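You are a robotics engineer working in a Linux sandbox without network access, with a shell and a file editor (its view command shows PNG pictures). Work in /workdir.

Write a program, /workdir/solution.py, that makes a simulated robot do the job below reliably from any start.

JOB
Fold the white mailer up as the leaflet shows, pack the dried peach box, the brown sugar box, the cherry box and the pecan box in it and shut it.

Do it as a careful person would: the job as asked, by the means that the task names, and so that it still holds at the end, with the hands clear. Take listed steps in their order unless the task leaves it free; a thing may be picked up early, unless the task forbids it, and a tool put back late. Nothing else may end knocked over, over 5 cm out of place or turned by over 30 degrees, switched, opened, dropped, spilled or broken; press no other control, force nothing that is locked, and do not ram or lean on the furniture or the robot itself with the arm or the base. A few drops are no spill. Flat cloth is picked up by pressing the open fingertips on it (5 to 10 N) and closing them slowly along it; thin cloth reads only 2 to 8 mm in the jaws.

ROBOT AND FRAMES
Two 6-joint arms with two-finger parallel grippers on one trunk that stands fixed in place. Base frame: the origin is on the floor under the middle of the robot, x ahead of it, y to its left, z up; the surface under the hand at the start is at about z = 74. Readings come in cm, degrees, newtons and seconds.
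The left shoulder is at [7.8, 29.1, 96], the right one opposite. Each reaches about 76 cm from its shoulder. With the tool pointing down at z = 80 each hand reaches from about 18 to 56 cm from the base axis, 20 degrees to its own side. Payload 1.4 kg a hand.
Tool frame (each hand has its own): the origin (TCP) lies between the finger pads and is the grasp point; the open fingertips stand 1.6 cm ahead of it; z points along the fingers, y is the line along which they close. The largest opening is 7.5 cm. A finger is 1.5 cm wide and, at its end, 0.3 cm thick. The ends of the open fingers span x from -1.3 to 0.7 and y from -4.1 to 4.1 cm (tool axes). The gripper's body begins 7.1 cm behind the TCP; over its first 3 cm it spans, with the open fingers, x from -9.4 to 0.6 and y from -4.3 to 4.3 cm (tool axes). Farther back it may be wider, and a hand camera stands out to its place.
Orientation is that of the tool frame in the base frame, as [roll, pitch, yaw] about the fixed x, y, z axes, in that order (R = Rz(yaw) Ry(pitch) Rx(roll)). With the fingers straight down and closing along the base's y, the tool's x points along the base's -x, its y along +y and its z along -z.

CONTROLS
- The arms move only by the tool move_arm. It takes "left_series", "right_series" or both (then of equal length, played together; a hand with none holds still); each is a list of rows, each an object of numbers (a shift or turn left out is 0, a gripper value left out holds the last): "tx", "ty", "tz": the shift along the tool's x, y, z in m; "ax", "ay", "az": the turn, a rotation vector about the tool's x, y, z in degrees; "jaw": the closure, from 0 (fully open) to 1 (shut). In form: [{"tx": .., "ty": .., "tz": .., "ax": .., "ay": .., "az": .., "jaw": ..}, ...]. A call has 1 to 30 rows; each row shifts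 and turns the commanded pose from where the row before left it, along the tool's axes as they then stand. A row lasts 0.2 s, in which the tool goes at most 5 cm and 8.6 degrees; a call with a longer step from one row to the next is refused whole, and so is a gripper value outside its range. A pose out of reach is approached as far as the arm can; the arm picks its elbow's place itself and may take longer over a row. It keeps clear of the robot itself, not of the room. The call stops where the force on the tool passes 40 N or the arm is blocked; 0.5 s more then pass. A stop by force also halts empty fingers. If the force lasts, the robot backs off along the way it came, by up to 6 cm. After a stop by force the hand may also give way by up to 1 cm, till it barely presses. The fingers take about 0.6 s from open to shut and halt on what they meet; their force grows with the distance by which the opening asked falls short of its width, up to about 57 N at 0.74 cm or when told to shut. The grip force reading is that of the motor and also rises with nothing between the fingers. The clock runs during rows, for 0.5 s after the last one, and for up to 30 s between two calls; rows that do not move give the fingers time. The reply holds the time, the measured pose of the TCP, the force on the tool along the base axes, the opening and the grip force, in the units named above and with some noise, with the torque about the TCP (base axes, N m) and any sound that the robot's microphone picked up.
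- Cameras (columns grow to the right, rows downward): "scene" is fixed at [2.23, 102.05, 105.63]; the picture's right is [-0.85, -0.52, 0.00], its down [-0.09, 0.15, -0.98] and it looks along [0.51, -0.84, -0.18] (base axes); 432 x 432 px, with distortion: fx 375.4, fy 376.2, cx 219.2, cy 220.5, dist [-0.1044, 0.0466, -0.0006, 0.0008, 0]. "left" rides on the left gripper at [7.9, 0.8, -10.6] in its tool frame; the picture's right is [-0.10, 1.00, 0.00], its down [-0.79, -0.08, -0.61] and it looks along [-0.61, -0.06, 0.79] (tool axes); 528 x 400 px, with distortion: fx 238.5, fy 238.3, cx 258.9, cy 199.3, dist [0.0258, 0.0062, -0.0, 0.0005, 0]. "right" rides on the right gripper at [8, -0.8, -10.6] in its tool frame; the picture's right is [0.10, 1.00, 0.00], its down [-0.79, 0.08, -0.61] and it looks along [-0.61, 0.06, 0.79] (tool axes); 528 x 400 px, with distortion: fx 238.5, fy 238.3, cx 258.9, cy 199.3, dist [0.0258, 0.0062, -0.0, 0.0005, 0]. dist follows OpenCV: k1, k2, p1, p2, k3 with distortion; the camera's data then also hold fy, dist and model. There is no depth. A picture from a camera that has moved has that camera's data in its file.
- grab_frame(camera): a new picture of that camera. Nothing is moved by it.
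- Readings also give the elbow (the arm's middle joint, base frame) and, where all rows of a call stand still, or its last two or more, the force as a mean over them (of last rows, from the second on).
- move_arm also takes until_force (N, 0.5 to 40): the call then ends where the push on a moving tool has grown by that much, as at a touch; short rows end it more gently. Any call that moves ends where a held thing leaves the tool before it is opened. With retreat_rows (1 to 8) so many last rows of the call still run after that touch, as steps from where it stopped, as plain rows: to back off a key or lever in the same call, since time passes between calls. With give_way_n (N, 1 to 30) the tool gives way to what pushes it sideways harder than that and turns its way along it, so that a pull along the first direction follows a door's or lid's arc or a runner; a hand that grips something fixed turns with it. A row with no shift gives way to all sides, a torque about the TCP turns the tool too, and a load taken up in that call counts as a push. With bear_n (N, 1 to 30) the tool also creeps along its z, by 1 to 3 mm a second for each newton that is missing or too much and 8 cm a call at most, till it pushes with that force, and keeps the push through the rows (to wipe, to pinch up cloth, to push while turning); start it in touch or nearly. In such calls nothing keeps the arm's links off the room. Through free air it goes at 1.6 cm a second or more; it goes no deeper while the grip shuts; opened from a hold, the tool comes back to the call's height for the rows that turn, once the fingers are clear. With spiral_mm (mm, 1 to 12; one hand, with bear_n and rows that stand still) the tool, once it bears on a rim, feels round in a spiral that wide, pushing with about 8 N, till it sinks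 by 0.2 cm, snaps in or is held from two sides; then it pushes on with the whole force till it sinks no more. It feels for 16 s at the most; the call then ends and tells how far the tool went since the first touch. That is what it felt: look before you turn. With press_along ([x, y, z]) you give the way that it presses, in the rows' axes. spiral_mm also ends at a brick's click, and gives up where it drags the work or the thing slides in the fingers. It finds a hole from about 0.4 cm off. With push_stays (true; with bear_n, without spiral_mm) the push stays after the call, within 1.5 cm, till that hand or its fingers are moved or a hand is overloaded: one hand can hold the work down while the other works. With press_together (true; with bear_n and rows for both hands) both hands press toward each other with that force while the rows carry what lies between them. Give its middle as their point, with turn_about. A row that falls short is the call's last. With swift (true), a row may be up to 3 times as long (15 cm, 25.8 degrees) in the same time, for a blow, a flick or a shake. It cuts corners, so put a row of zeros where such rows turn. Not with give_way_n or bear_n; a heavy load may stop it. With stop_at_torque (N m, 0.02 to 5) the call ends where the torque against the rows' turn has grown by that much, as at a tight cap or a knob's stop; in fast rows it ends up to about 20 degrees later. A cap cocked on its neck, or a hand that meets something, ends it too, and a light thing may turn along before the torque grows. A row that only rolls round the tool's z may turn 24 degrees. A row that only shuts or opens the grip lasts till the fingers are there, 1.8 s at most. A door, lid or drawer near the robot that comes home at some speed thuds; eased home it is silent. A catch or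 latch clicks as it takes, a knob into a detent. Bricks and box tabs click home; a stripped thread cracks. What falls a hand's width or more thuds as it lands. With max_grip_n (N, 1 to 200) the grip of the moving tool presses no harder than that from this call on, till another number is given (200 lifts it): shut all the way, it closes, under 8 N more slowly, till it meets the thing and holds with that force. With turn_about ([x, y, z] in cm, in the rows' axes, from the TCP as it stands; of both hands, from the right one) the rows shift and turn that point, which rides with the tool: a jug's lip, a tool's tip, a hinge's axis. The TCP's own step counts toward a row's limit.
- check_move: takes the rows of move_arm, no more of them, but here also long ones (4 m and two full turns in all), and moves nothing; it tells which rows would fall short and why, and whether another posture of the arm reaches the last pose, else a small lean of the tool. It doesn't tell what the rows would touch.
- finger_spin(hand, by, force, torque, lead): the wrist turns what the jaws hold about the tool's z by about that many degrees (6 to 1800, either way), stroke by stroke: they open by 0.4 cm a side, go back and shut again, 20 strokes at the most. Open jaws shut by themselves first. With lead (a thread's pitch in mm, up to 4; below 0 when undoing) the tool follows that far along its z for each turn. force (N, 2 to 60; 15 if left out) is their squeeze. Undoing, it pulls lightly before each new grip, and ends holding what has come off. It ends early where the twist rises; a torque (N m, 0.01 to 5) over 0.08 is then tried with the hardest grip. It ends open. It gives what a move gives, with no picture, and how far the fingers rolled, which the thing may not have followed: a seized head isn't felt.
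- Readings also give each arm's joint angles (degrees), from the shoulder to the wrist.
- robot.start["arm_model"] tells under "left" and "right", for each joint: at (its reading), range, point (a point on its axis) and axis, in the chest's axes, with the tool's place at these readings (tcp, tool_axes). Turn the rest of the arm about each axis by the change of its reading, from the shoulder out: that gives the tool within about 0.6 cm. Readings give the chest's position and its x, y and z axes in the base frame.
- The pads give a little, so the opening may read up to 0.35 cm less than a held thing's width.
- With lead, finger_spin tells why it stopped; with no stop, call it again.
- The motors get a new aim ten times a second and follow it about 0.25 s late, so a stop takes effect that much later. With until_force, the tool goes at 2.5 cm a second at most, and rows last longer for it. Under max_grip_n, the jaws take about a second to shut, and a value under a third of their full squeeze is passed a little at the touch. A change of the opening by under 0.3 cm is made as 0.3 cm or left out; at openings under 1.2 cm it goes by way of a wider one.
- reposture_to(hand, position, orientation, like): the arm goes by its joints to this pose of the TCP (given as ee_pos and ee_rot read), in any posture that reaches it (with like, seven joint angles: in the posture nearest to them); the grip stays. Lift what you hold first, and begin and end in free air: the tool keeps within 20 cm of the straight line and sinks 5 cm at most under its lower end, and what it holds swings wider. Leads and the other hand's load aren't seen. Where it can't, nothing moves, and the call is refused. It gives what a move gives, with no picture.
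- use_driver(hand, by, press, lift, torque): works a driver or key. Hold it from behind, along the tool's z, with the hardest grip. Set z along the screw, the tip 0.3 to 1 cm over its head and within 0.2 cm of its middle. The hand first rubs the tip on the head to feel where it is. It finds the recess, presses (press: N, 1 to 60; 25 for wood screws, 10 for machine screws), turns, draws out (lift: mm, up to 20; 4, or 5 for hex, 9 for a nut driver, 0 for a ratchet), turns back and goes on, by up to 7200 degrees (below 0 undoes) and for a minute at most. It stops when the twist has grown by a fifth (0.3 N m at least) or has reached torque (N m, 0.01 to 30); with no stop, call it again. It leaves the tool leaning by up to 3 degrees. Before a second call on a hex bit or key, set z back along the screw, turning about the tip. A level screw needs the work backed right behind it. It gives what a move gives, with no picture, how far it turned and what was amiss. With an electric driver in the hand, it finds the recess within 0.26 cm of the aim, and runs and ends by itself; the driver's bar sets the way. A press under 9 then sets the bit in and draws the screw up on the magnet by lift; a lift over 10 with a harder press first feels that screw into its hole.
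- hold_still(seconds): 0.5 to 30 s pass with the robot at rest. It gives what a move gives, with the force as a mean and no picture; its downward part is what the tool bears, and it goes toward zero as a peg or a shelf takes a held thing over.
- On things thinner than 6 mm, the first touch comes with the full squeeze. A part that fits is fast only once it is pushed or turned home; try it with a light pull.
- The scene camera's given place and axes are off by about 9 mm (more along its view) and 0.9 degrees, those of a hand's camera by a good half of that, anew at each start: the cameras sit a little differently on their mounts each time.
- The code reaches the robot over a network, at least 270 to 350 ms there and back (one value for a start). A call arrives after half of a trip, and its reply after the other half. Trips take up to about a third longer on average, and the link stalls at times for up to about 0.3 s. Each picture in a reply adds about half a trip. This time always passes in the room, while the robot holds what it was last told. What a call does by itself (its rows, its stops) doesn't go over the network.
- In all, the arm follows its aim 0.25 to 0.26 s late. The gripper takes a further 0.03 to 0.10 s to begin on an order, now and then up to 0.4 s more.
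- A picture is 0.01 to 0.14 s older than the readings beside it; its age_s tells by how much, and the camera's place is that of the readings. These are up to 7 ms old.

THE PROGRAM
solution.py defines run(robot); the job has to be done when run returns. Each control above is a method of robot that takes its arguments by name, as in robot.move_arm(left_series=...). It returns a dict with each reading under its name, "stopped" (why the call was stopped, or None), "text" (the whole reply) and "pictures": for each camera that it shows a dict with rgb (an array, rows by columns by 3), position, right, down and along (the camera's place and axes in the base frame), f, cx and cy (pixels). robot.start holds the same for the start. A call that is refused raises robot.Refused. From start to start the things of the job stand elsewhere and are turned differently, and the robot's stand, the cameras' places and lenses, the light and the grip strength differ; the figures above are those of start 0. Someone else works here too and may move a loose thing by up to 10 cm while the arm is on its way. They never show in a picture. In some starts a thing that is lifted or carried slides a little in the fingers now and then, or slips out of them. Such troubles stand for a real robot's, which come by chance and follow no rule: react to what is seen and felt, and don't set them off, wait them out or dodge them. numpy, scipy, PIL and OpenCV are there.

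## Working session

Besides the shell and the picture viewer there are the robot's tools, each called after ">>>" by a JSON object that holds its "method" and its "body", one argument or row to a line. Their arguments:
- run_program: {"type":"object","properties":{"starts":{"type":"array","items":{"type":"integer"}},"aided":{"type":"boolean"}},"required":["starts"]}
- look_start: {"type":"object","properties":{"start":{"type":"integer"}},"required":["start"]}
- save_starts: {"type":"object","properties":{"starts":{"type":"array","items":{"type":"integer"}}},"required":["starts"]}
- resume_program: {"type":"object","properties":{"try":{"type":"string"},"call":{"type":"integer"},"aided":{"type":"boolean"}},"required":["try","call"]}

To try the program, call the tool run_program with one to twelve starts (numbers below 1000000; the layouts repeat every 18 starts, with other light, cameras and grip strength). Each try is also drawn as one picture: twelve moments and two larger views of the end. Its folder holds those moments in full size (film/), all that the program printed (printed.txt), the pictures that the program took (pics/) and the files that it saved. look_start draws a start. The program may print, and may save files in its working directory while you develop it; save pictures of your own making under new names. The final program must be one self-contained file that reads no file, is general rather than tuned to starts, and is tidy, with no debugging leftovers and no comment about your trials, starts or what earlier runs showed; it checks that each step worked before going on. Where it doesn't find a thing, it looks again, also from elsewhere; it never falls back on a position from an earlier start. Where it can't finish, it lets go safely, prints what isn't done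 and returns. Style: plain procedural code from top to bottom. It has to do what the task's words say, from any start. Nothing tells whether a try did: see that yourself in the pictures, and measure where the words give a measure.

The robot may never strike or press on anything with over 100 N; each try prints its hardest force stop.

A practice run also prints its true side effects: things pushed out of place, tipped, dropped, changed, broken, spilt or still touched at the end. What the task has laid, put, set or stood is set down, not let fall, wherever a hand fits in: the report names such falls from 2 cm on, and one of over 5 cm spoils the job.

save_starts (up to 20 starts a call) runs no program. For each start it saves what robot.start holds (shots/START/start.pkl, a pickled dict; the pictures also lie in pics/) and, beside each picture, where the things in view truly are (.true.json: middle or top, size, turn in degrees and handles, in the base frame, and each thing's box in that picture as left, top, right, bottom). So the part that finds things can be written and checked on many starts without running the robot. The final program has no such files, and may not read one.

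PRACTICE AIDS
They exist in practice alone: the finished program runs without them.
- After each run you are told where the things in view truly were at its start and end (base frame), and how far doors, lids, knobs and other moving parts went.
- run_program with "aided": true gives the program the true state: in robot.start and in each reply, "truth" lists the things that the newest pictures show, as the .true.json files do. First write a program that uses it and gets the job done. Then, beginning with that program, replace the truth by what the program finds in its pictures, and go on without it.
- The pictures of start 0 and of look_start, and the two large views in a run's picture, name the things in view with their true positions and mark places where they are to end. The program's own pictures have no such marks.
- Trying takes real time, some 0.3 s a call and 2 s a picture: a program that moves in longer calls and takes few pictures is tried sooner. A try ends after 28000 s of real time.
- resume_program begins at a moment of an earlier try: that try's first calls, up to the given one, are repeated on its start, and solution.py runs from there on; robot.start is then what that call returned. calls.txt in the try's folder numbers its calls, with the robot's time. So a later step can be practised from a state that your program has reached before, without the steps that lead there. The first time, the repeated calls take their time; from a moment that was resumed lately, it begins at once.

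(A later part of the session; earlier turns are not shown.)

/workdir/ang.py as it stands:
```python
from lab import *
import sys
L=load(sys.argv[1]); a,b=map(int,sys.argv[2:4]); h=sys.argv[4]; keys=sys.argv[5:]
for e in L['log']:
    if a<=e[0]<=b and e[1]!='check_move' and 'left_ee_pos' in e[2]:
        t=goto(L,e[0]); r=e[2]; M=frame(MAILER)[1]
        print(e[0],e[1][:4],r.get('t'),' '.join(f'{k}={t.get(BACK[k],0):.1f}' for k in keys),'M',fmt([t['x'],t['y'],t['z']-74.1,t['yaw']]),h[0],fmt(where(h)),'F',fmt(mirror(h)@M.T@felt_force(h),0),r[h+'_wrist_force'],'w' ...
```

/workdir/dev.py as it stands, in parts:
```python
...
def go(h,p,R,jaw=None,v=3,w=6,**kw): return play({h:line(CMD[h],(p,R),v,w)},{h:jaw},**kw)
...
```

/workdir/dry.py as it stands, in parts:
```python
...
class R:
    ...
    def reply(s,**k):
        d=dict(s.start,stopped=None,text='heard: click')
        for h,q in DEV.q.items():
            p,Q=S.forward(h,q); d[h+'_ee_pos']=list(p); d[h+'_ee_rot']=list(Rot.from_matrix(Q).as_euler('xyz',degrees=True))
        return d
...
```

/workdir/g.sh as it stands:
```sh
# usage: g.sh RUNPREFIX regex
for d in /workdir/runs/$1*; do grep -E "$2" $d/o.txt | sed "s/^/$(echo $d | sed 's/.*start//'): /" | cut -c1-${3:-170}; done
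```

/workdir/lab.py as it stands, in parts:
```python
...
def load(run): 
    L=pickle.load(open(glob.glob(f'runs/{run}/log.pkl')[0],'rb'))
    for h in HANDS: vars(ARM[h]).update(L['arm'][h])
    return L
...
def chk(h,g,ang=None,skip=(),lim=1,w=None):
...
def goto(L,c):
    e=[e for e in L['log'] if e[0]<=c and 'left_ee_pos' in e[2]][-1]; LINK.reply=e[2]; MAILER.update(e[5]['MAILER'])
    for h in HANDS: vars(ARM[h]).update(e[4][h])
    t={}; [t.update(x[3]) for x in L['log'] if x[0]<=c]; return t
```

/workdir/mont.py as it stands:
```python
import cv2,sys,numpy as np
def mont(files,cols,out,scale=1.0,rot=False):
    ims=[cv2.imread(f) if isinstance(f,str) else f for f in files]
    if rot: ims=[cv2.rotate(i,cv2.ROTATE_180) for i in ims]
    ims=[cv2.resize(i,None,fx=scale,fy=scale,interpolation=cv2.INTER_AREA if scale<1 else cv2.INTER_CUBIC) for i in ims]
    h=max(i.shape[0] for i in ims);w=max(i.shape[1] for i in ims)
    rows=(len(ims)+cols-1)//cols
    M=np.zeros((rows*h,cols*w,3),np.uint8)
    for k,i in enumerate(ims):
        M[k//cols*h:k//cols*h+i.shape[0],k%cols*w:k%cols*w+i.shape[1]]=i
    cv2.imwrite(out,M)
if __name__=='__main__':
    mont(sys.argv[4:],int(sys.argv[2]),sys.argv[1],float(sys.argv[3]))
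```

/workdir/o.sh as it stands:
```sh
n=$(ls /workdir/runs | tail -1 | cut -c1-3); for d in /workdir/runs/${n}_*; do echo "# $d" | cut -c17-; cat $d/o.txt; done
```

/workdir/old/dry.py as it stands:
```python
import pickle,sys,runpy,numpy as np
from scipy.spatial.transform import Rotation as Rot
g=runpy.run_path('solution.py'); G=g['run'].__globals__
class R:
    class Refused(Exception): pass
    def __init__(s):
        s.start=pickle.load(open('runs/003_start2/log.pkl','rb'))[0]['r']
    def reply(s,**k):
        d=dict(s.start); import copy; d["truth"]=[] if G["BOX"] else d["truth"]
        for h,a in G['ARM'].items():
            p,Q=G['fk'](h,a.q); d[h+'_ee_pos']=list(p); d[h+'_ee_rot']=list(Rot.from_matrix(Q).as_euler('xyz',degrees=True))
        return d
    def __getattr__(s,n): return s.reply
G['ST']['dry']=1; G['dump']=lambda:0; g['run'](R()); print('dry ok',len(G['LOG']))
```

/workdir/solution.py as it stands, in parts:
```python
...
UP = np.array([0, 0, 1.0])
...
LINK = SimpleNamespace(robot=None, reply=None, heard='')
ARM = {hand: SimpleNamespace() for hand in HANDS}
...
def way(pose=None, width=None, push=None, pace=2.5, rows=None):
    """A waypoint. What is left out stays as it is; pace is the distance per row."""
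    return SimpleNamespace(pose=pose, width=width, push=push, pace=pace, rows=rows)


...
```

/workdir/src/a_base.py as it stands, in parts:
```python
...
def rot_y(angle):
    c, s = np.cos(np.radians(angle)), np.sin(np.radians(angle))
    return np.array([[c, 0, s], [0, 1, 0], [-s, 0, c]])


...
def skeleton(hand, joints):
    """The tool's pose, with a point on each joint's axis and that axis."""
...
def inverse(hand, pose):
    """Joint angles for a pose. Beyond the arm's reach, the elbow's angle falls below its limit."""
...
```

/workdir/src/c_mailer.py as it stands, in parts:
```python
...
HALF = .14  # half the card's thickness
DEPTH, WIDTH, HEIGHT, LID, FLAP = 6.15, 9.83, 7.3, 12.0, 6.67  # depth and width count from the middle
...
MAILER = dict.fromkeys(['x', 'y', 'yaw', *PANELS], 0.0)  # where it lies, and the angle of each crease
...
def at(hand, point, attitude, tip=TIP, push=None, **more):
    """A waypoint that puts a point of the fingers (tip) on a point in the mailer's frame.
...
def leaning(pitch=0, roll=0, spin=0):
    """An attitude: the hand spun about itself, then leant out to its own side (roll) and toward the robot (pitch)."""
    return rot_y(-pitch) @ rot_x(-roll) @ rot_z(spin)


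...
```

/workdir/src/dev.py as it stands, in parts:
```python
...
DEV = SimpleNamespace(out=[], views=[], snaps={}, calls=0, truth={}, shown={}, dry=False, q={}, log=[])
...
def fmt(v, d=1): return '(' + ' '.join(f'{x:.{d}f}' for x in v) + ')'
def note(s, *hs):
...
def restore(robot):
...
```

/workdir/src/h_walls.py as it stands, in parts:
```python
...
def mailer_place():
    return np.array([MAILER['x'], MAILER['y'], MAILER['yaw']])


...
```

```bash
cd /workdir; for r in runs/08*_start14 runs/08*_start12; do echo $r; grep -E '^[0-9]+ (pried.*[tI]=|under|up|roll163|roll180|click)' $r/o.txt | cut -c1-120; done; python3 ang.py 092_start38 253 262 left F | cut -c1-260; python3 ang.py 092_start38 253 259 right F | cut -c1-160;  python3 ang.py 092_start39 236 241 left F | cut -c1-260; python3 ang.py 092_start39 236 241 right F | cut -c1-160; python3 ang.py 092_start39 274 279 left F | cut -c1-160; python3 ang.py 092_start39 274 279 right F | cut -c1-160
```

```text
runs/086_start14
149 pried (-0.4 21.6 6.6)(0.6 -4.0 -2.8) lt=23 lI=38 
151 under lt=6 lI=14 l(0.4 23.7 0.7) e(-0.1 0.6 0.3) F(1 -2 -1) 
156 up lfe=94 lO=91 lt=56 lI=38 l(-0.8 8.3 5.5) e(-0.5 0.1 -0.2) F(1 -1 -2) w7.48 
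164 roll163 l(-0.7 9.5 2.9) e(-0.3 0.2 -0.4) F(0 -3 0) w3.66 
169 roll180 l(-0.4 9.8 3.9) e(-0.1 -0.2 0.8) F(0 -1 -0) w1.96 
171 click M(40.0 -1.2 0.0 -4.0) l(-0.5 9.9 2.8) e(-0.1 0.1 -0.2) F(-0 -1 -1) w1.56 heard: click, click
207 pried (-0.0 21.3 6.2)(-0.4 2.8 0.7) rO=7 rI=19 
209 under rO=-0 rI=5 r(0.2 23.8 0.1) e(-0.2 0.7 -0.2) F(1 -3 -2) 
214 up rfe=90 rO=90 rI=17 r(-0.9 8.3 5.1) e(-0.5 0.1 -0.6) F(-0 -0 -1) w7.5 
219 roll163 r(-0.6 8.8 2.5) e(-0.3 -0.5 -0.8) F(0 -2 0) w3.84 
224 roll180 r(-0.3 9.3 3.3) e(-0.0 -0.7 0.1) F(-0 -1 2) w1.78 
226 click r(-0.3 9.2 2.7) e(-0.0 -0.6 -0.3) F(-0 0 -2) w1.48 
runs/088_start14
253 pried (-0.1 21.6 6.6)(-0.4 -3.6 -0.9) lt=19 lI=42 
257 under lt=4 lI=17 l(0.2 23.6 0.5) e(-0.2 0.5 0.1) F(1 -2 -1) 
267 up lO=90 lt=48 lI=48 l(-0.9 8.1 5.4) e(-0.6 -0.1 -0.3) F(0 -0 -2) w7.5 
279 roll163 lfe=93 lt=88 lI=76 l(-0.9 9.3 2.7) e(-0.5 0.1 -0.6) F(0 -3 2) w3.86 
287 roll180 lt=72 l(-0.6 10.1 3.3) e(-0.3 0.0 0.1) F(0 -2 0) w2.16 
291 click lt=80 lI=100 l(-0.7 9.9 2.5) e(-0.3 0.1 -0.5) F(-1 -1 1) w1.6 heard: click, click
354 pried (-0.2 21.6 6.4)(0.2 3.4 -0.8) rI=37 
358 under rI=15 r(0.3 23.5 0.2) e(-0.2 0.4 -0.1) F(1 -2 -1) 
368 up rO=90 rI=39 r(-0.8 8.3 5.2) e(-0.5 0.1 -0.5) F(0 -1 -1) w7.5 
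376 roll163 rI=72 M(40.8 -0.7 0.1 -2.9) r(-0.7 8.8 2.3) e(-0.4 -0.4 -0.9) F(0 -3 2) w3.88 
384 roll180 r(-0.4 9.3 3.3) e(-0.1 -0.7 0.1) F(-0 -1 2) w2.08 
388 click rI=100 r(-0.3 9.3 2.8) e(-0.0 -0.5 -0.2) F(-0 -0 -2) w1.52 heard: click, click
runs/086_start12
212 pried (-0.2 21.3 6.5)(-0.1 -3.2 -1.4) lt=33 lI=27 
214 under lt=11 lI=8 l(0.5 23.6 0.4) e(0.0 0.5 0.1) F(1 -2 -1) 
219 up lfe=90 lO=90 lt=65 lI=25 l(-0.6 7.9 5.5) e(-0.2 -0.3 -0.2) F(0 0 -1) w7.5 
226 roll163 lI=66 l(-0.5 9.0 2.6) e(-0.2 -0.2 -0.7) F(-0 -3 4) w3.85 
228 roll180 lbe=91 lt=69 lI=109 M(39.8 -1.0 0.3 -4.6) l(-0.5 9.7 3.2) e(-0.2 -0.3 0.0) F(1 -1 0) w2.18 
230 click lfe=90 lt=80 lI=100 M(39.8 -1.0 0.0 -5.1) l(-0.4 9.7 2.7) e(-0.0 -0.1 -0.3) F(-0 -1 -0) w1.48 heard: click, cl
266 pried (-0.4 21.6 6.4)(0.3 3.2 0.3) rt=22 rI=37 
268 under rt=7 rI=15 r(0.2 23.5 0.2) e(-0.3 0.4 -0.1) F(0 -1 1) 
273 up rO=90 rt=60 rI=37 r(-0.8 8.4 5.2) e(-0.5 0.2 -0.5) F(-0 0 0) w7.5 
277 roll163 rt=90 rI=73 M(40.4 -0.5 0.1 -4.0) r(-0.7 8.7 2.4) e(-0.4 -0.5 -0.9) F(0 -2 2) w3.86 
281 roll180 r(-0.4 9.2 3.2) e(-0.1 -0.7 0.1) F(-0 -0 1) w2.06 
283 click rt=80 rI=100 r(-0.3 9.2 2.7) e(0.0 -0.6 -0.3) F(-0 1 -2) w1.46 heard: click, click
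253 move 387.9 F=27.7 M (40.3 -0.9 0.0 0.0) l (-14.6 10.6 11.6) F (-10 92 196) [5.5, -0.7, -0.4] w 0.0 42.1 
255 move 393.8 F=27.7 M (40.3 -0.9 0.0 0.0) l (-14.2 10.1 11.8) F (-0 1 2) [5.7, -1.9, 1.0] w 0.0 42.4 
257 move 396.7 F=27.7 M (40.3 -0.9 0.0 0.0) l (-14.4 4.5 1.9) F (-59 103 133) [-1.4, 1.8, -0.3] w 0.0 0.0 ['stopped in row 8 (left hand): the force on the tool passed its limit at 56 N (the readings']
259 move 398.6 F=27.7 M (40.3 -0.9 0.0 0.0) l (-15.8 6.8 0.5) F (-1 3 6) [0.2, 1.9, -0.4] w 0.0 0.1 
261 move 400.6 F=27.7 M (40.3 -0.9 0.0 0.0) l (-15.7 6.8 0.5) F (0 -0 -0) [-0.5, 1.2, 0.8] w 0.0 0.0 
253 move 387.9 F=27.7 M (40.3 -0.9 0.0 0.0) r (0.4 13.1 20.9) F (0 -0 -0) [-7.6, -1.8, -3.4] w 0.0 38.8 
255 move 393.8 F=27.7 M (40.3 -0.9 0.0 0.0) r (3.3 3.1 1.2) F (-28 51 42) [3.3, -0.2, 21.1] w 0.0 38.7 
257 move 396.7 F=27.7 M (40.3 -0.9 0.0 0.0) r (2.5 3.9 1.2) F (-2 -1 -21) [0.7, -0.9, 5.4] w 0.0 38.8 ['stopped in row 8 (left hand): the force on the tool pass
259 move 398.6 F=27.7 M (40.3 -0.9 0.0 0.0) r (1.9 4.5 0.7) F (0 1 4) [-0.3, -1.8, 4.0] w 0.0 39.1 
236 move 367.6 F=26.5 M (39.7 0.2 0.0 -1.7) l (-14.3 10.3 11.8) F (-23 85 188) [4.9, -1.3, -0.2] w 0.0 42.2 
238 move 373.4 F=26.5 M (39.7 0.2 0.0 -1.7) l (-14.1 10.0 11.9) F (0 0 1) [3.1, -1.5, 0.7] w 0.0 41.9 
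240 move 376.2 F=26.5 M (39.7 0.2 0.0 -1.7) l (-13.9 3.9 2.5) F (-42 67 62) [-0.5, 1.7, -0.2] w 1.01 0.0 ['stopped in row 8 (left hand): the force on the tool passed its limit at 71 N (the readings']
236 move 367.6 F=26.5 M (39.7 0.2 0.0 -1.7) r (1.3 13.9 21.0) F (-0 0 0) [-8.0, -1.2, -2.5] w 0.0 43.2 
238 move 373.4 F=26.5 M (39.7 0.2 0.0 -1.7) r (2.9 3.4 0.9) F (-28 60 52) [0.5, -1.6, 21.9] w 0.0 42.6 
240 move 376.2 F=26.5 M (39.7 0.2 0.0 -1.7) r (2.6 4.1 1.2) F (-2 -1 -20) [0.2, -1.0, 3.3] w 0.0 43.0 ['stopped in row 8 (left hand): the force on the tool pass
274 move 420.6 F=26.6 M (39.7 0.3 0.0 -1.7) l (-14.0 10.1 11.9) F (0 -0 -1) [3.7, -2.1, -0.1] w 0.0 0.2 
276 move 426.6 F=134.4 M (39.9 0.2 0.0 -1.7) l (-1.4 4.3 5.2) F (-10 -4 -22) [-8.4, 2.2, 3.8] w 0.0 0.0 
278 move 429.9 F=157.1 M (39.9 0.2 0.0 -1.7) l (-1.6 4.8 2.4) F (1 -0 -2) [-3.6, 1.6, 19.6] w 0.0 0.1 
279 hold 432.0 F=160.7 M (39.9 0.2 0.0 -1.7) l (-1.5 4.4 2.5) F (6 -2 -19) [-3.3, 1.4, 18.2] w 0.0 0.1 
274 move 420.6 F=26.6 M (39.7 0.3 0.0 -1.7) r (2.8 3.5 0.8) F (-27 58 50) [0.3, -1.1, 24.8] w 0.0 43.1 
276 move 426.6 F=134.4 M (39.9 0.2 0.0 -1.7) r (2.0 4.7 0.4) F (-2 -1 -19) [1.9, -1.5, 24.5] w 0.0 43.2 
278 move 429.9 F=157.1 M (39.9 0.2 0.0 -1.7) r (2.0 4.7 0.4) F (-2 -1 -19) [0.8, -2.5, 24.0] w 0.0 43.1 
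279 hold 432.0 F=160.7 M (39.9 0.2 0.0 -1.7) r (2.0 4.7 0.4) F (-2 -1 -19) [0.3, -1.8, 24.4] w 0.0 43.0 
```

```bash
cd /workdir; export OMP_NUM_THREADS=1; sh g.sh 0[89][82] '== raise_back_wall' 110; cat > t.py <<'E'
from lab import *
for run,c in (('092_start38',257),('092_start39',240),('092_start39',276),('092_start37',257)):
    L=load(run); t=goto(L,c); print(run,c,'est F',MAILER['front'],'true',t['front'])
    e=[e for e in L['log'] if e[0]==c][0]; print(e[2]['text'][:700])
E
python3 t.py; grep -E '^ *(240|239|238)[ :.]' runs/092_start39/calls.txt | cut -c1-300
```

```text
14: 179 == raise_back_wall B=88 L=-47 lbe=-45 lW=23 rbe=-45 
17: 199 == raise_back_wall B=89 L=-46 lbe=-45 lW=22 rbe=-45 
18: 237 == raise_back_wall B=89 L=-47 lbe=-45 rbe=-45 
19: 255 == raise_back_wall B=89 L=-46 lbe=-45 rbe=-45 
20: 247 == raise_back_wall B=88 L=-46 lbe=-45 lW=22 rbe=-45 
22: 241 == raise_back_wall B=88 L=-46 lbe=-45 lW=22 rbe=-45 
23: 231 == raise_back_wall B=87 L=-46 lbe=-45 rbe=-45 
24: 245 == raise_back_wall B=89 L=-45 lbe=-45 rbe=-45 
25: 235 == raise_back_wall B=89 L=-46 lbe=-45 lW=24 rbe=-45 
26: 237 == raise_back_wall B=88 L=-46 lbe=-45 rbe=-45 
27: 251 == raise_back_wall B=89 L=-46 lbe=-45 lW=22 rbe=-45 
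3: 227 == raise_back_wall B=88 L=-46 lbe=-45 rbe=-45 
28: 238 == raise_back_wall B=88 L=-45 lbe=-45 lW=22 rbe=-45 
29: 242 == raise_back_wall B=89 L=-45 lbe=-45 lW=23 rbe=-45 
30: 263 == raise_back_wall B=89 L=-46 lbe=-45 lW=23 rbe=-45 
31: 248 == raise_back_wall B=89 L=-46 lbe=-45 rbe=-45 
32: 180 == raise_back_wall B=89 L=-46 lbe=-45 rbe=-45 
33: 244 == raise_back_wall B=88 L=-46 lbe=-45 lW=21 rbe=-45 
34: 230 == raise_back_wall B=89 L=-47 lbe=-45 rbe=-45 
35: 201 == raise_back_wall B=89 L=-45 lbe=-45 lW=22 rbe=-45 
36: 240 == raise_back_wall B=89 L=-46 lbe=-45 rbe=-45 
37: 251 == raise_back_wall B=89 L=-46 lbe=-45 lW=22 rbe=-45 
38: 251 == raise_back_wall B=89 L=-46 lbe=-45 lW=21 rbe=-45 
39: 234 == raise_back_wall B=87 L=-47 lbe=-45 rbe=-45 
092_start38 257 est F 26.50942642699861 true 27.7
t: 396.7
left_ee_pos: [24.2, 5.92, 76.27]
left_ee_rot: [161.1, 36.2, 76.6]
left_wrist_force: [-1.4, 1.8, -0.3]
left_wrist_torque: [-0.03, -0.12, 0.04]
left_width: 0.0
left_gripper_force: 0.0
left_joint angles: [50.3, 16.9, 0.0, 157.9, -32.8, 75.4, -41.8]
left_elbow: [12.2, 22.5, 121.31]
right_ee_pos: [41.75, -5.98, 76.11]
right_ee_rot: [-179.8, 42.6, -93.1]
right_wrist_force: [0.7, -0.9, 5.4]
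right_wrist_torque: [-0.06, -0.13, 0.01]
right_width: 0.0
right_gripper_force: 38.8
right_joint angles: [24.5, 38.9, 0.0, 111.7, 6.1, 53.3, -54.6]
right_elbow: [22.9, -22.3, 116.5]
left joints allow a turn about the tool's z of: [0.0, -40.0]
chest position: [-0.01, -0.01, 96.01]
chest axes: [[1.0, 0.0, 
092_start39 240 est F 25.637091285489966 true 26.5
t: 376.2
left_ee_pos: [23.98, 6.5, 76.91]
left_ee_rot: [157.9, 35.6, 74.7]
left_wrist_force: [-0.5, 1.7, -0.2]
left_wrist_torque: [0.05, 0.07, 0.08]
left_width: 1.01
left_gripper_force: 0.0
left_joint angles: [51.3, 14.2, 0.0, 160.6, -34.4, 77.6, -42.4]
left_elbow: [11.3, 23.4, 121.6]
right_ee_pos: [41.63, -5.13, 75.94]
right_ee_rot: [-177.4, 42.8, -88.6]
right_wrist_force: [0.2, -1.0, 3.3]
right_wrist_torque: [-0.02, -0.05, 0.01]
right_width: 0.0
right_gripper_force: 43.0
right_joint angles: [25.6, 39.5, 0.0, 111.4, 5.6, 53.1, -56.8]
right_elbow: [22.9, -21.91, 116.39]
left joints allow a turn about the tool's z of: [0.0, -40.0]
chest position: [-0.04, -0.0, 96.01]
chest axes: [[1.0, 0.0, 0
092_start39 276 est F 25.774996529259703 true 134.4
t: 426.6
left_ee_pos: [37.58, 4.88, 80.06]
left_ee_rot: [173.8, 39.9, 83.6]
left_wrist_force: [-8.4, 2.2, 3.8]
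left_wrist_torque: [0.05, -0.02, 0.07]
left_width: 0.0
left_gripper_force: 0.0
left_joint angles: [30.1, 26.7, 0.0, 120.3, 8.0, 57.2, -56.6]
left_elbow: [18.02, 23.0, 119.61]
right_ee_pos: [41.02, -5.62, 75.27]
right_ee_rot: [-179.1, 41.6, -89.9]
right_wrist_force: [1.9, -1.5, 24.5]
right_wrist_torque: [0.09, -0.21, -0.01]
right_width: 0.0
right_gripper_force: 43.2
right_joint angles: [25.6, 39.8, 0.0, 112.0, 6.3, 53.7, -56.9]
right_elbow: [23.01, -21.8, 116.3]
left joints allow a turn about the tool's z of: [60.0, -180.0]
chest position: [-0.05, -0.0, 96.01]
chest axes: [[1.0, 0.0,
092_start37 257 est F 26.289672221037694 true 134.6
t: 398.6
left_ee_pos: [37.26, 5.12, 79.98]
left_ee_rot: [-178.2, 41.1, 92.8]
left_wrist_force: [-8.3, 2.2, 4.8]
left_wrist_torque: [-0.02, -0.03, 0.12]
left_width: 0.0
left_gripper_force: 39.9
left_joint angles: [28.8, 28.0, 0.0, 118.4, 10.7, 54.8, -51.7]
left_elbow: [18.61, 23.08, 119.31]
right_ee_pos: [41.13, -5.83, 75.7]
right_ee_rot: [-174.6, 43.0, -82.8]
right_wrist_force: [4.4, -0.8, 21.1]
right_wrist_torque: [0.17, 0.0, 0.02]
right_width: 0.0
right_gripper_force: 40.8
right_joint angles: [24.8, 38.9, 0.0, 113.2, 5.8, 51.8, -62.6]
right_elbow: [22.9, -22.2, 116.5]
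left joints allow a turn about the tool's z of: [60.0, -180.0]
chest position: [-0.04, 0.01, 96.0]
chest axes: [[1.0, 0.0, 
238 373.4 s move_arm
239 373.8 s check_move
240 376.2 s move_arm
```

```bash
cd /workdir; export OMP_NUM_THREADS=1; cat > t.py <<'E'
from lab import *
L=load('092_start39'); t=goto(L,238); hand='left'; tip=(.3,.25,1.6)
def against(angle, force=0, gap=0, rows=1):
    point = [-DEPTH - gap, 5, HALF] + rot_y(angle) @ [-HEIGHT, 0, -HALF] + rot_y(max(angle, 90)) @ [1.8, 0, 0]
    return at(hand, point, leaning(np.clip(110 - angle, 0, 18), 40, -90), tip, rows=rows,width=0)
print(mailer_place())
for a,g in ((25.6,1.5),(25.6,0),(40,0),(60,0),(90,0)):
    w=against(a,0,g); p,R=w.pose
    H=np.array([[x,s*y,z] for s in (1,-1) for x,y,z in ((-9.4,4.3,-7.1),(.6,4.3,-7.1),(-9.4,4.3,-10.1),(.6,4.3,-10.1),(10.6,2.2,-10),(10.6,2.2,-13))])@R.T+p
    print(a,g,chk(hand,w,dict(F=a)),'\n minx',H[H[:,0].argmin()],'minz',H[H[:,2].argmin()],'\n',skeleton(hand,inverse(hand,w.pose))[2][2:5].round(1).tolist())
for e in L['log']:
    if e[0] in (239,240): print(e[2]['text'][-420:])
E
python3 t.py; cat dry.py; grep -il "force stop\|hardest" runs/092_start39/*.txt; tail -5 runs/092_start39/printed.txt
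```

```text
[39.17 -0.08 -1.86]
25.6 1.5 [ 50  17 161 -39  75 -43] m14 z2.8  
 minx [16.03  5.77 88.42] minz [22.51 20.82 76.77] 
 [[12.2, 22.7, 121.3], [16.7, 17.4, 97.0], [19.8, 13.7, 91.5]]
25.6 0 [ 47  18 159 -37  73 -45] m16 z2.8 fin-F:-0.2 
 minx [17.52  5.72 88.42] minz [24.01 20.77 76.77] 
 [[12.9, 22.7, 121.1], [18.0, 17.1, 97.1], [21.3, 13.6, 91.5]]
40 0 [ 45  13 156 -30  72 -47] m19 z4.3 fin-F:-0.1 
 minx [18.49  5.69 89.97] minz [24.97 20.74 78.32] 
 [[11.7, 24.3, 121.7], [18.9, 17.0, 98.7], [22.3, 13.6, 93.0]]
60 0 [ 42  10 152 -22  70 -49] m23 z6.0 fin-F:-0.1 
 minx [20.4   5.63 91.64] minz [26.88 20.68 79.99] 
 [[11.0, 25.5, 122.0], [20.7, 16.7, 100.4], [24.2, 13.5, 94.7]]
90 0 [ 37  13 144 -15  67 -53] m31 z7.0 fin-F:-0.1 
 minx [24.03  5.51 92.69] minz [30.51 20.56 81.04] 
 [[12.2, 25.3, 121.8], [24.2, 16.2, 101.6], [27.8, 13.4, 95.7]]
every row is in reach
 5.6, 53.1, -56.8]
right_elbow: [22.9, -21.91, 116.39]
left joints allow a turn about the tool's z of: [0.0, -40.0]
chest position: [-0.04, -0.0, 96.01]
chest axes: [[1.0, 0.0, 0.0002], [0.0, 1.0, 0.0], [-0.0002, 0.0, 1.0]]
stops so far: 1, the hardest at 71 N
stopped in row 8 (left hand): the force on the tool passed its limit at 71 N (the readings are from after the stop); the commanded pose is now the measured one
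import pickle,sys,runpy,numpy as np
from types import SimpleNamespace as NS
from scipy.spatial.transform import Rotation as Rot
from scipy.spatial.distance import cdist
G=runpy.run_path('solution.py')['run'].__globals__; S=NS(**G); DEV=S.DEV
def hull(w):
    P=np.array([[x,s*y,z] for s in (1,-1) for x,y,z in ((.6,w/2+.3,1.6),(-.5,w/2+.3,1.6),(-9,w/2+2.4,-5.3),(.6,w/2+2.4,-5.3),(-9.4,4.3,-6.3),(.6,4.3,-6.3),(-9.4,4.3,-8.5),(.6,4.3,-8.5),(-7.2,2.8,-20),(-1.6,2.8,-20))])
    return np.r_[np.unique(((P[:,None]+P)/2).reshape(-1,3),axis=0),[[x,y,z] for x in (4,7,10.6) for y in (-2.2,2.2) for z in (-10,-13)]]
def balls(h,P,w):
    _,_,pts,ax=S.skeleton(h,S.inverse(h,P)); t=np.linspace(0,1,9)[:,None]; X=hull(w)@P[1].T+P[0]
    Y=np.r_[pts[2]+t*(pts[3]-pts[2]),pts[3]+t[::4]*(pts[4]-pts[3]),pts[4]+S.SIDE[h]*ax[4]*7*t[::4]]
    return np.r_[X,Y],np.r_[np.zeros(len(X)),np.full(len(Y),3.3)]
seen={}
def say(kind,val,txt=''):
    import traceback
    k=kind+' '+'>'.join(f'{x.name}:{x.lineno}' for x in traceback.extract_stack() if 'solution' in x.filename and x.name not in ('run','main','move','go','command_for','dev_joints','dev_tracks','attempt','<lambda>'))
    if k not in seen or val<seen[k][0]: seen[k]=(round(val,1),txt)
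class R:
    class Refused(Exception): pass
    def __init__(s): s.start=pickle.load(open('shots/2/start.pkl','rb'))
    def joints(s,h,q,P):
        m=S.margin(h,S.forward(h,q)) if S.margin(h,P)>0 else S.margin(h,P)
        if m<3: say('REACH',m,f'{h} {q.round()}')
        X=hull(S.ARM[h].width)@P[1].T+P[0]; low=X[X[:,2]<77.2]
        if len(low) and abs(low[:,1]).max()>30 and 'low' in sys.argv: say('LOW',-abs(low[:,1]).max(),low[abs(low[:,1]).argmax()])
        if X[:,0].max()>57: say('FAR',-X[:,0].max(),X[X[:,0].argmax()])
    def tracks(s,T):
        for i in range(max(map(len,T.values()))):
            P={h:T[h][min(i,len(T[h])-1)] if h in T else (S.ARM[h].command,S.ARM[h].width) for h in S.HANDS}; B={h:balls(h,*P[h]) for h in P}; a,b=B.values()
            d=(cdist(a[0],b[0])-a[1][:,None]-b[1]).min()
            if d<1.6: say('ARMS',d,i)
            for h in T:
                X=B[h][0]; d=(np.hypot(np.maximum(X[:,0]-15,0),np.maximum(abs(X[:,2]-84.5)-3,0)))[B[h][1]==0].min()
                if d<1.8: say('SLAB',d,f'{h} {i}')
    def reply(s,**k):
        d=dict(s.start,stopped=None,text='heard: click')
        for h,q in DEV.q.items():
            p,Q=S.forward(h,q); d[h+'_ee_pos']=list(p); d[h+'_ee_rot']=list(Rot.from_matrix(Q).as_euler('xyz',degrees=True))
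        return d
    def __getattr__(s,n): return s.reply
DEV.dry=R(); G['solve_calibration']=lambda v:1; G['photograph']=lambda h:NS(readings={h:[DEV.q[h]]}); G['require']=lambda *a:0
FAKE={'dried peach box':(56,38,74),'cherry box':(35,34,117),'brown sugar box':(49,-24,74),'pecan box':(69,-11,154)}
G['grip_offset']=lambda *a:np.zeros(3); G['spot_boxes']=lambda *a:[]; G['match_boxes']=lambda s,names:{n:NS(score=1,place=np.array(G['PLACES'].get(n,FAKE[n]),float)) for n in names}
S.MAILER.update(x=35,y=3,yaw=10)
if sys.argv[-1].isdigit():
    import json,glob; T={}
    for f in glob.glob(f'shots/{sys.argv[-1]}/**/*.true.json',recursive=True):
        t=json.load(open(f)); T.update({x['name']:x for x in (t if isinstance(t,list) else t['things'])})
    FAKE.update({n:(*T[n]['centre'][:2],T[n]['yaw']%180) for n in FAKE}); m=T['white mailer']; S.MAILER.update(x=m['centre'][0],y=m['centre'][1],yaw=m['yaw']+90)
    def main(robot):
        S.connect(robot); S.survey(S.GOODS); o=[]
        for n in sorted(FAKE,key=lambda n:FAKE[n][0]):
            if not S.is_parked(n): o.append(n[:3]+('' if S.choose_grip(S.hand_for(n),S.PLACES[n],(2,20,32,-12)) else '*')); S.park(n); assert S.is_parked(n)
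        S.drag_blank(); print(sys.argv[-1],o,{n[:3]:S.fmt(p,0) for n,p in S.PLACES.items()})
    G['main']=main
G['achieve']=lambda g,d,s,*a,**k:s(*a); G['fit_mailer']=lambda v,e:e
S.run(DEV.dry)
for k,v in seen.items(): print(k,*v)
print('\n'.join(l for l in DEV.out if 'EXC' in l or 'END' in l),DEV.calls)
While trying to raise the front wall: stopped in row 8 (left hand): the force on the tool passed its limit at 71 N (the readings are from after the stop); the commanded pose is now the measured one
The mailer is folded, packed and shut.
```

```bash
cd /workdir; cat x1.py; cat > x1.py <<'E'
def main(robot):
    restore(robot)
    hand, holder, tip, start = 'left', 'right', (.3, .25, 1.6), MAILER['front']
    def against(angle, force, gap=0, rows=1, up=0):
        point = [-DEPTH - gap, 5, HALF + up] + rot_y(angle) @ [-HEIGHT, 0, -HALF] + rot_y(max(angle, 90)) @ [1.8, 0, 0]
        return at(hand, point, leaning(np.clip(110 - angle, 0, 18), 40, -90), tip, push=rot_y(max(angle - 3, 75)) @ UP * force, rows=rows)
    for up in (5, 4, 3, 2, 1.5, 1, .5, 0, -.4):
        go(hand, against(start, 0, 1.5, 6, up), way(rows=3)); note(f'up {up} {LINK.reply["left_wrist_force"]}', hand)
    for c in ('scene', 'right'): cv2.imwrite(f'my_{c}.png', robot.grab_frame(camera=c)['pictures'][c]['rgb'][..., ::-1])
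    go(hand, against(start, 1, 0, 6), way(rows=3)); note(f'in {LINK.reply["left_wrist_force"]}', hand)
    for a in (31, 38, 45): go(hand, against(a, 3, 0, 3), way(rows=2)); note(f'a {LINK.reply["left_wrist_force"]}', hand)
E
cat src/[a-z]_*.py src/dev.py x1.py > solution.py
```

```text
def main(robot):
    restore(robot)
    seat_walls()
    note(str({k: (DEV.truth[k], round(MAILER[k])) for k in DEV.truth if 'top' in k or 'inner' in k}))
```

>>> {"method": "resume_program", "body": {
  "try": "092_start39",
  "call": 238,
  "aided": true
}}

```text
start 39: the program ran to its end; ended at 412 s after 28 calls; force stops 0; side effects: gift is still touched; gift front is still touched; picture: runs/093_start39/film.png
truly, at the start (base frame, cm): white mailer middle [41.4, 12.7, 74.1], turned -93.0 degrees; dried peach box middle [43.8, 47.1, 75.2], turned -127.0 degrees; white mailer inside top [41.8, 12.7, 74.3], turned -93.0 degrees; brown sugar box middle [59.0, -24.7, 75.2], turned -115.0 degrees; cherry box middle [56.9, 33.0, 75.0], turned 15.0 degrees; pecan box middle [48.6, -16.8, 75.0], turned -150.0 degrees; white mailer front wall middle [31.6, 13.3, 74.1], turned to 0.0 degrees (shut 90.0, open 0.0); white mailer left front ear middle [32.4, 25.5, 74.1], turned to -0.0 degrees (shut 90.0, open 0.0); white mailer left outer wall middle [42.2, 26.2, 74.1], turned to 0.0 degrees (shut 90.0, open 0.0); white mailer right front ear middle [31.0, 1.0, 74.1], turned to -0.0 degrees (shut 90.0, open 0.0); white mailer left wall top middle [42.4, 30.2, 74.1], turned to 0.0 degrees (shut 90.0, open 0.0); white mailer left inner wall middle [42.6, 34.1, 74.1], turned to 0.0 degrees (shut 90.0, open 0.0); white mailer right outer wall middle [40.6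, -0.8, 74.1], turned to -0.0 degrees (shut 90.0, open 0.0); white mailer back wall middle [51.2, 12.1, 74.1], turned to -0.0 degrees (shut 90.0, open 0.0); white mailer left back ear middle [51.8, 24.4, 74.1], turned to 0.0 degrees (shut 90.0, open 0.0); white mailer right wall top middle [40.4, -4.8, 74.1], turned to 0.0 degrees (shut 90.0, open 0.0)
truly, at the end (base frame, cm): white mailer middle [39.7, 0.3, 74.1], turned -92.0 degrees; dried peach box middle [43.8, 47.1, 75.2], turned -127.0 degrees; white mailer inside top [40.1, 0.2, 74.3], turned -92.0 degrees; brown sugar box middle [46.4, -38.7, 75.2], turned 180.0 degrees; cherry box middle [33.2, 41.9, 75.0], turned -1.0 degrees; pecan box middle [34.6, -38.8, 75.0], turned -178.0 degrees; white mailer front wall middle [31.2, 0.5, 76.9], turned to 48.7 degrees (shut 90.0, open 0.0); white mailer back wall middle [46.0, 0.1, 77.8], turned to 87.2 degrees (shut 90.0, open 0.0); white mailer left front ear middle [31.6, 12.8, 76.8], turned to 0.0 degrees (shut 90.0, open 0.0); white mailer right outer wall middle [39.3, -13.2, 74.1], turned to 0.0 degrees (shut 90.0, open 0.0); white mailer right back ear middle [47.6, -11.4, 77.6], turned to -45.2 degrees (shut 90.0, open 0.0); white mailer right wall top middle [39.1, -17.2, 74.2], turned to 1.1 degrees (shut 90.0, open 0.0); white mailer right front ear middle [30.9, -11.7, 76.8], turned to 0.5 degrees (shut 90.0, open 0.0); white mailer lid middle [50.8, -0.1, 85.3], turned to -47.3 degrees (shut 90.0, open 0.0); white mailer right lid wing middle [50.4, -11.5, 85.3], turned to 0.6 degrees (shut 90.0, open 0.0); white mailer left outer wall middle [40.2, 13.8, 74.1], turned to -0.0 degrees (shut 90.0, open 0.0)
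truly, parts that move: white mailer front wall turns from 90 (shut) to 0 (open) degrees: 0 at the start, -0.1 to 69 on the way, 48.7 at the end; white mailer left front ear turns from 90 (shut) to 0 (open) degrees: -0 at the start, -0 to -0 on the way, 0 at the end; white mailer left outer wall turns from 90 (shut) to 0 (open) degrees: 0 at the start, -0.2 to 1.7 on the way, -0 at the end; white mailer right front ear turns from 90 (shut) to 0 (open) degrees: -0 at the start, -0 to 3 on the way, 0.5 at the end; white mailer left wall top turns from 90 (shut) to 0 (open) degrees: 0 at the start, 0 to 0 on the way, 0 at the end; white mailer left inner wall turns from 90 (shut) to 0 (open) degrees: 0 at the start, 0 to 0 on the way, -0 at the end; white mailer right outer wall turns from 90 (shut) to 0 (open) degrees: -0 at the start, -0 to 3.6 on the way, 0 at the end; white mailer back wall turns from 90 (shut) to 0 (open) degrees: -0 at the start, -0.1 to 162 on the way, 87.2 at the end
```

```bash
cd /workdir; cat runs/093_start39/o.txt; python3 -c "
import cv2,numpy as np
a=cv2.imread('runs/093_start39/my_scene.png'); cv2.imwrite('v/a.png',cv2.resize(a[90:330,170:430],None,fx=4,fy=4,interpolation=cv2.INTER_CUBIC))"
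```

```text
238 from 092_start39 F=26 B=87 L=-47 lbe=-45 lW=22 rbe=-45 M(39.7 0.2 0.0 -1.7) 
240 up 5 [1.3, 0.7, 3.3] l(-14.6 5.0 6.2) e(0.0 0.2 -0.3) F(-1 1 2) 
242 up 4 [1.2, 0.1, 5.0] l(-14.7 5.0 5.3) e(-0.1 0.3 -0.2) F(1 -1 -1) 
244 up 3 [0.2, -0.5, 4.8] l(-14.7 5.0 4.3) e(-0.1 0.3 -0.2) F(1 -2 -2) 
246 up 2 [2.0, 0.8, 4.4] l(-14.7 5.0 3.4) e(-0.1 0.3 -0.1) F(1 -2 -2) 
248 up 1.5 [0.9, 0.6, 4.4] l(-14.8 5.1 2.8) e(-0.2 0.3 -0.2) F(1 -2 -2) 
250 up 1 [0.7, 0.3, 4.0] l(-14.7 5.0 2.3) e(-0.1 0.2 -0.2) F(0 -1 0) 
252 up 0.5 [1.2, 0.0, 4.3] l(-14.7 5.0 1.8) e(-0.2 0.2 -0.2) F(-0 0 1) 
254 up 0 [0.2, 0.6, 3.7] l(-14.8 5.0 1.3) e(-0.2 0.3 -0.2) F(1 -1 -0) 
256 up -0.4 [1.2, -0.2, 4.2] l(-14.8 5.0 0.9) e(-0.2 0.2 -0.2) F(-0 0 1) 
260 in [-3.5, 0.3, -5.2] l(-12.9 4.4 1.7) e(0.2 -0.3 0.2) F(0 1 1) 
262 a [-6.6, 0.9, -2.8] F=34 l(-12.5 4.6 2.4) e(0.3 -0.2 0.3) F(3 -1 0) 
264 a [-5.8, 1.6, -3.6] F=41 l(-12.0 4.6 3.1) e(0.3 -0.1 0.3) F(3 -0 1) 
266 a [-6.8, 1.5, -4.0] F=49 l(-11.3 4.6 3.9) e(0.4 -0.2 0.3) F(4 -1 -1) 
END real 39 cpu 0
```

View /workdir/v/a.png

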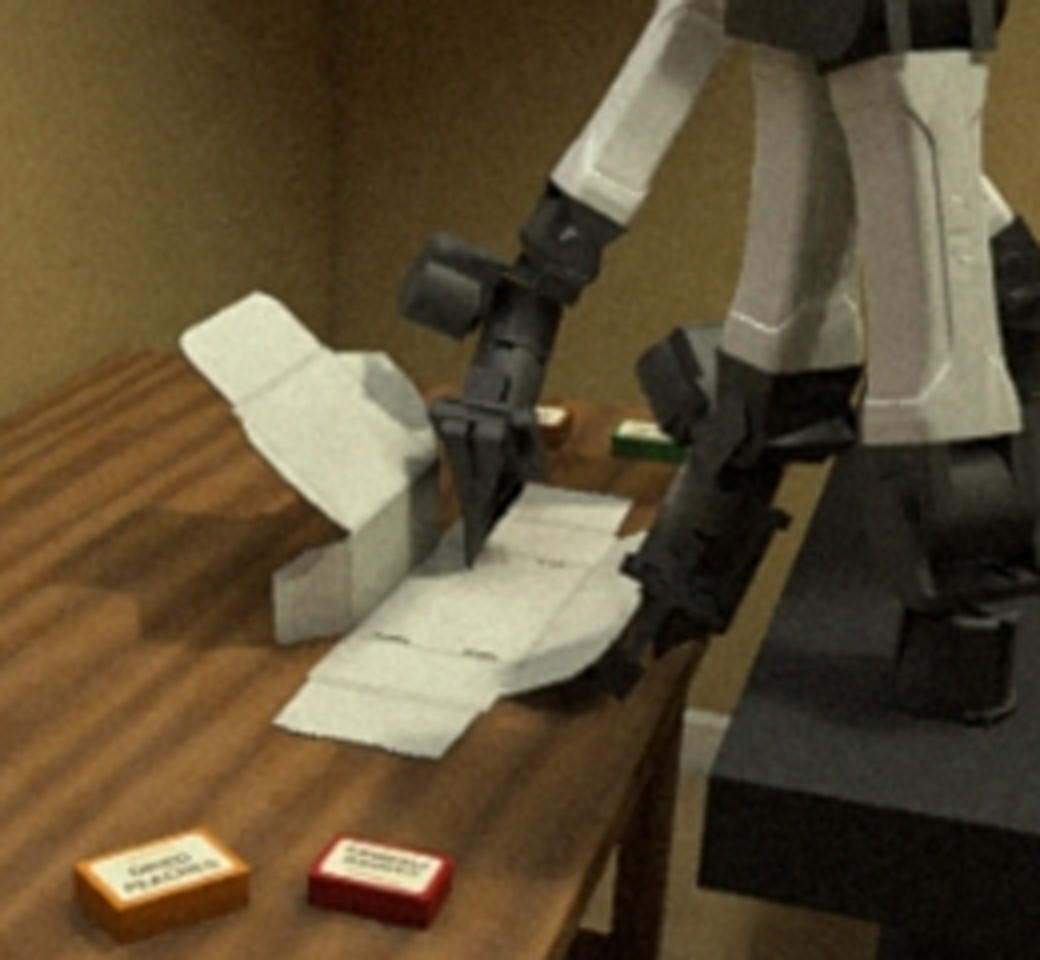

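```bash
cd /workdir; export OMP_NUM_THREADS=1; cat > x1.py <<'E'
def main(robot):
    restore(robot)
    hand, holder, tip, start = 'left', 'right', (.3, .25, 1.6), MAILER['front']
    def against(angle, force, gap=0, rows=1, up=0):
        point = [-DEPTH - gap, 5, HALF + up] + rot_y(angle) @ [-HEIGHT, 0, -HALF] + rot_y(max(angle, 90)) @ [1.8, 0, 0]
        return at(hand, point, leaning(np.clip(110 - angle, 0, 18), 40, -90), tip, push=rot_y(max(angle - 3, 75)) @ UP * force, rows=rows)
    global dev_tracks
    def dev_tracks(T):
        if not DEV.__dict__.get('once'):
            DEV.once = 1
            for p, w in [(ARM[hand].command, 0)] + T[hand][:11]: DEV.out.append(fmt(p[0]) + fmt(inverse(hand, p)) + f' {w}')
    for n in (3, 2, 1, 3, 3):
        try:
            go(hand, *[against(start, 0, 1.5, 6), against(start, 1, 0, 3), against(start + 5, 3)][:n])
        except Trouble as t: pass
        note(f'n {n} {LINK.reply["left_wrist_force"]} {LINK.reply["left_joint angles"]}', hand)
        go(hand, at(hand, [-14, 10, 12], leaning(0, 30, -90), width=0, push=0))
E
cat src/[a-z]_*.py src/dev.py x1.py > solution.py
```

```text
(no output)
```

>>> {"method": "resume_program", "body": {
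  "try": "092_start39",
  "call": 238,
  "aided": true
}}

```text
start 39: the program ran to its end; ended at 399 s after 21 calls; force stops 4, the hardest at 91 N; side effects: none; picture: runs/094_start39/film.png
truly, at the start (base frame, cm): white mailer middle [41.4, 12.7, 74.1], turned -93.0 degrees; dried peach box middle [43.8, 47.1, 75.2], turned -127.0 degrees; white mailer inside top [41.8, 12.7, 74.3], turned -93.0 degrees; brown sugar box middle [59.0, -24.7, 75.2], turned -115.0 degrees; cherry box middle [56.9, 33.0, 75.0], turned 15.0 degrees; pecan box middle [48.6, -16.8, 75.0], turned -150.0 degrees; white mailer front wall middle [31.6, 13.3, 74.1], turned to 0.0 degrees (shut 90.0, open 0.0); white mailer left front ear middle [32.4, 25.5, 74.1], turned to -0.0 degrees (shut 90.0, open 0.0); white mailer left outer wall middle [42.2, 26.2, 74.1], turned to 0.0 degrees (shut 90.0, open 0.0); white mailer right front ear middle [31.0, 1.0, 74.1], turned to -0.0 degrees (shut 90.0, open 0.0); white mailer left wall top middle [42.4, 30.2, 74.1], turned to 0.0 degrees (shut 90.0, open 0.0); white mailer left inner wall middle [42.6, 34.1, 74.1], turned to 0.0 degrees (shut 90.0, open 0.0); white mailer right outer wall middle [40.6, -0.8, 74.1], turned to -0.0 degrees (shut 90.0, open 0.0); white mailer back wall middle [51.2, 12.1, 74.1], turned to -0.0 degrees (shut 90.0, open 0.0); white mailer left back ear middle [51.8, 24.4, 74.1], turned to 0.0 degrees (shut 90.0, open 0.0); white mailer right wall top middle [40.4, -4.8, 74.1], turned to 0.0 degrees (shut 90.0, open 0.0)
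truly, at the end (base frame, cm): white mailer middle [40.6, 0.2, 74.1], turned -94.0 degrees; dried peach box middle [43.8, 47.1, 75.2], turned -127.0 degrees; white mailer inside top [41.0, 0.2, 74.3], turned -94.0 degrees; brown sugar box middle [46.4, -38.7, 75.2], turned 180.0 degrees; cherry box middle [33.2, 41.9, 75.0], turned -1.0 degrees; pecan box middle [34.6, -38.8, 75.0], turned -178.0 degrees; white mailer back wall middle [47.1, -0.2, 77.8], turned to 85.1 degrees (shut 90.0, open 0.0); white mailer right outer wall middle [39.7, -13.2, 74.2], turned to 0.0 degrees (shut 90.0, open 0.0); white mailer right back ear middle [48.2, -11.8, 77.5], turned to -45.2 degrees (shut 90.0, open 0.0); white mailer front wall middle [31.5, 0.9, 76.1], turned to 33.2 degrees (shut 90.0, open 0.0); white mailer right wall top middle [39.4, -17.2, 74.2], turned to 1.0 degrees (shut 90.0, open 0.0); white mailer right front ear middle [30.7, -11.4, 76.1], turned to 0.5 degrees (shut 90.0, open 0.0); white mailer left front ear middle [32.4, 13.1, 76.1], turned to 0.0 degrees (shut 90.0, open 0.0); white mailer lid middle [52.2, -0.6, 85.0], turned to -48.3 degrees (shut 90.0, open 0.0); white mailer right lid wing middle [51.4, -12.0, 85.0], turned to 0.6 degrees (shut 90.0, open 0.0); white mailer right inner wall middle [39.2, -21.1, 74.3], turned to 1.1 degrees (shut 90.0, open 0.0)
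truly, parts that move: white mailer front wall turns from 90 (shut) to 0 (open) degrees: 0 at the start, 0 to 33.2 on the way, 33.2 at the end; white mailer left front ear turns from 90 (shut) to 0 (open) degrees: -0 at the start, -0 to -0 on the way, 0 at the end; white mailer left outer wall turns from 90 (shut) to 0 (open) degrees: 0 at the start, 0 to 0 on the way, 0 at the end; white mailer right front ear turns from 90 (shut) to 0 (open) degrees: -0 at the start, -0 to 0.5 on the way, 0.5 at the end; white mailer left wall top turns from 90 (shut) to 0 (open) degrees: 0 at the start, 0 to 0 on the way, 0 at the end; white mailer left inner wall turns from 90 (shut) to 0 (open) degrees: 0 at the start, 0 to 0 on the way, 0 at the end; white mailer right outer wall turns from 90 (shut) to 0 (open) degrees: -0 at the start, -0 to -0 on the way, 0 at the end; white mailer back wall turns from 90 (shut) to 0 (open) degrees: -0 at the start, -0 to 87.2 on the way, 85.1 at the end
```

```bash
cd /workdir; sh o.sh | cut -c1-220
```

```text
094_start39
238 from 093_start39 F=26 B=87 L=-47 lbe=-45 lW=22 rbe=-45 M(39.7 0.2 0.0 -1.7) 
(26.0 9.8 88.1)(38.5 -7.4 136.7 27.6 67.2 -50.7) 0
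(25.9 9.4 85.6)(40.8 -5.5 142.0 17.9 69.9 -48.8) 0
(25.6 8.6 83.9)(43.1 -4.1 147.1 7.4 71.4 -47.0) 0
(25.3 7.7 82.2)(45.5 -1.6 151.8 -3.8 73.1 -45.3) 0
(25.0 6.9 80.5)(48.0 2.7 156.0 -16.1 75.1 -43.7) 0
(24.7 6.0 78.8)(50.6 8.9 159.5 -29.5 77.3 -42.3) 0
(24.4 5.2 77.2)(53.2 17.3 162.0 -43.8 79.8 -41.1) 0
(25.6 4.5 77.6)(51.5 17.6 159.3 -41.9 77.8 -43.5) 0
(26.5 4.5 77.7)(50.1 17.9 158.4 -41.4 77.3 -44.5) 0
(27.3 4.4 77.9)(49.1 18.2 157.5 -41.1 76.9 -45.4) 0
(29.7 3.9 80.6)(48.1 14.1 156.3 -40.8 79.9 -46.4) 0
240 STOP stopped in row 8 (left hand): the force on the tool passed its limit at 68 N (the readings are from after the stop); the commanded pose is now the measured one 
240 n 3 [-1.9, 1.9, -0.3] [51.4, 14.3, 0.0, 160.7, -34.6, 77.7, -42.4] l(-15.8 6.6 0.6) e(-2.9 1.7 -1.3) F(-0 -2 -1) w1.01 
243 LEAN left hand would fall short: row 6 (row 6: the arm would meet the robot's body; short by 0.4 cm and 1.0 degrees; another posture of F=33 B=86 M(40.3 0.2 0.0 -2.9) 
245 STOP stopped in row 8 (left hand): the force on the tool passed its limit at 61 N (the readings are from after the stop); the commanded pose is now the measured one 
245 n 2 [-1.7, 2.9, 3.4] [50.6, 13.7, 0.0, 158.9, -28.6, 74.4, -42.1] l(-16.8 6.7 0.5) e(-3.5 1.8 -0.9) F(-1 2 4) 
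249 n 1 [-4.5, 12.8, 25.3] [52.5, 14.3, 0.0, 162.1, -36.1, 78.9, -42.0] l(-16.2 7.0 0.5) e(-1.5 2.1 -0.9) F(8 -12 -14) 
253 STOP stopped in row 8 (left hand): the force on the tool passed its limit at 91 N (the readings are from after the stop); the commanded pose is now the measured one 
253 n 3 [-2.6, 2.5, 3.0] [51.8, 13.7, 0.0, 160.8, -32.8, 77.5, -42.5] l(-16.4 6.9 0.5) e(-3.5 2.0 -1.4) F(0 -2 -2) 
257 STOP stopped in row 8 (left hand): the force on the tool passed its limit at 79 N (the readings are from after the stop); the commanded pose is now the measured one B=85 L=-48 M(40.6 0.2 0.0 -4.0) 
257 n 3 [-3.0, 3.7, 2.5] [51.8, 13.5, 0.0, 160.1, -31.0, 77.3, -42.6] l(-16.4 6.9 0.5) e(-3.5 2.0 -1.4) F(0 -2 -3) 
END real 22 cpu 0
```

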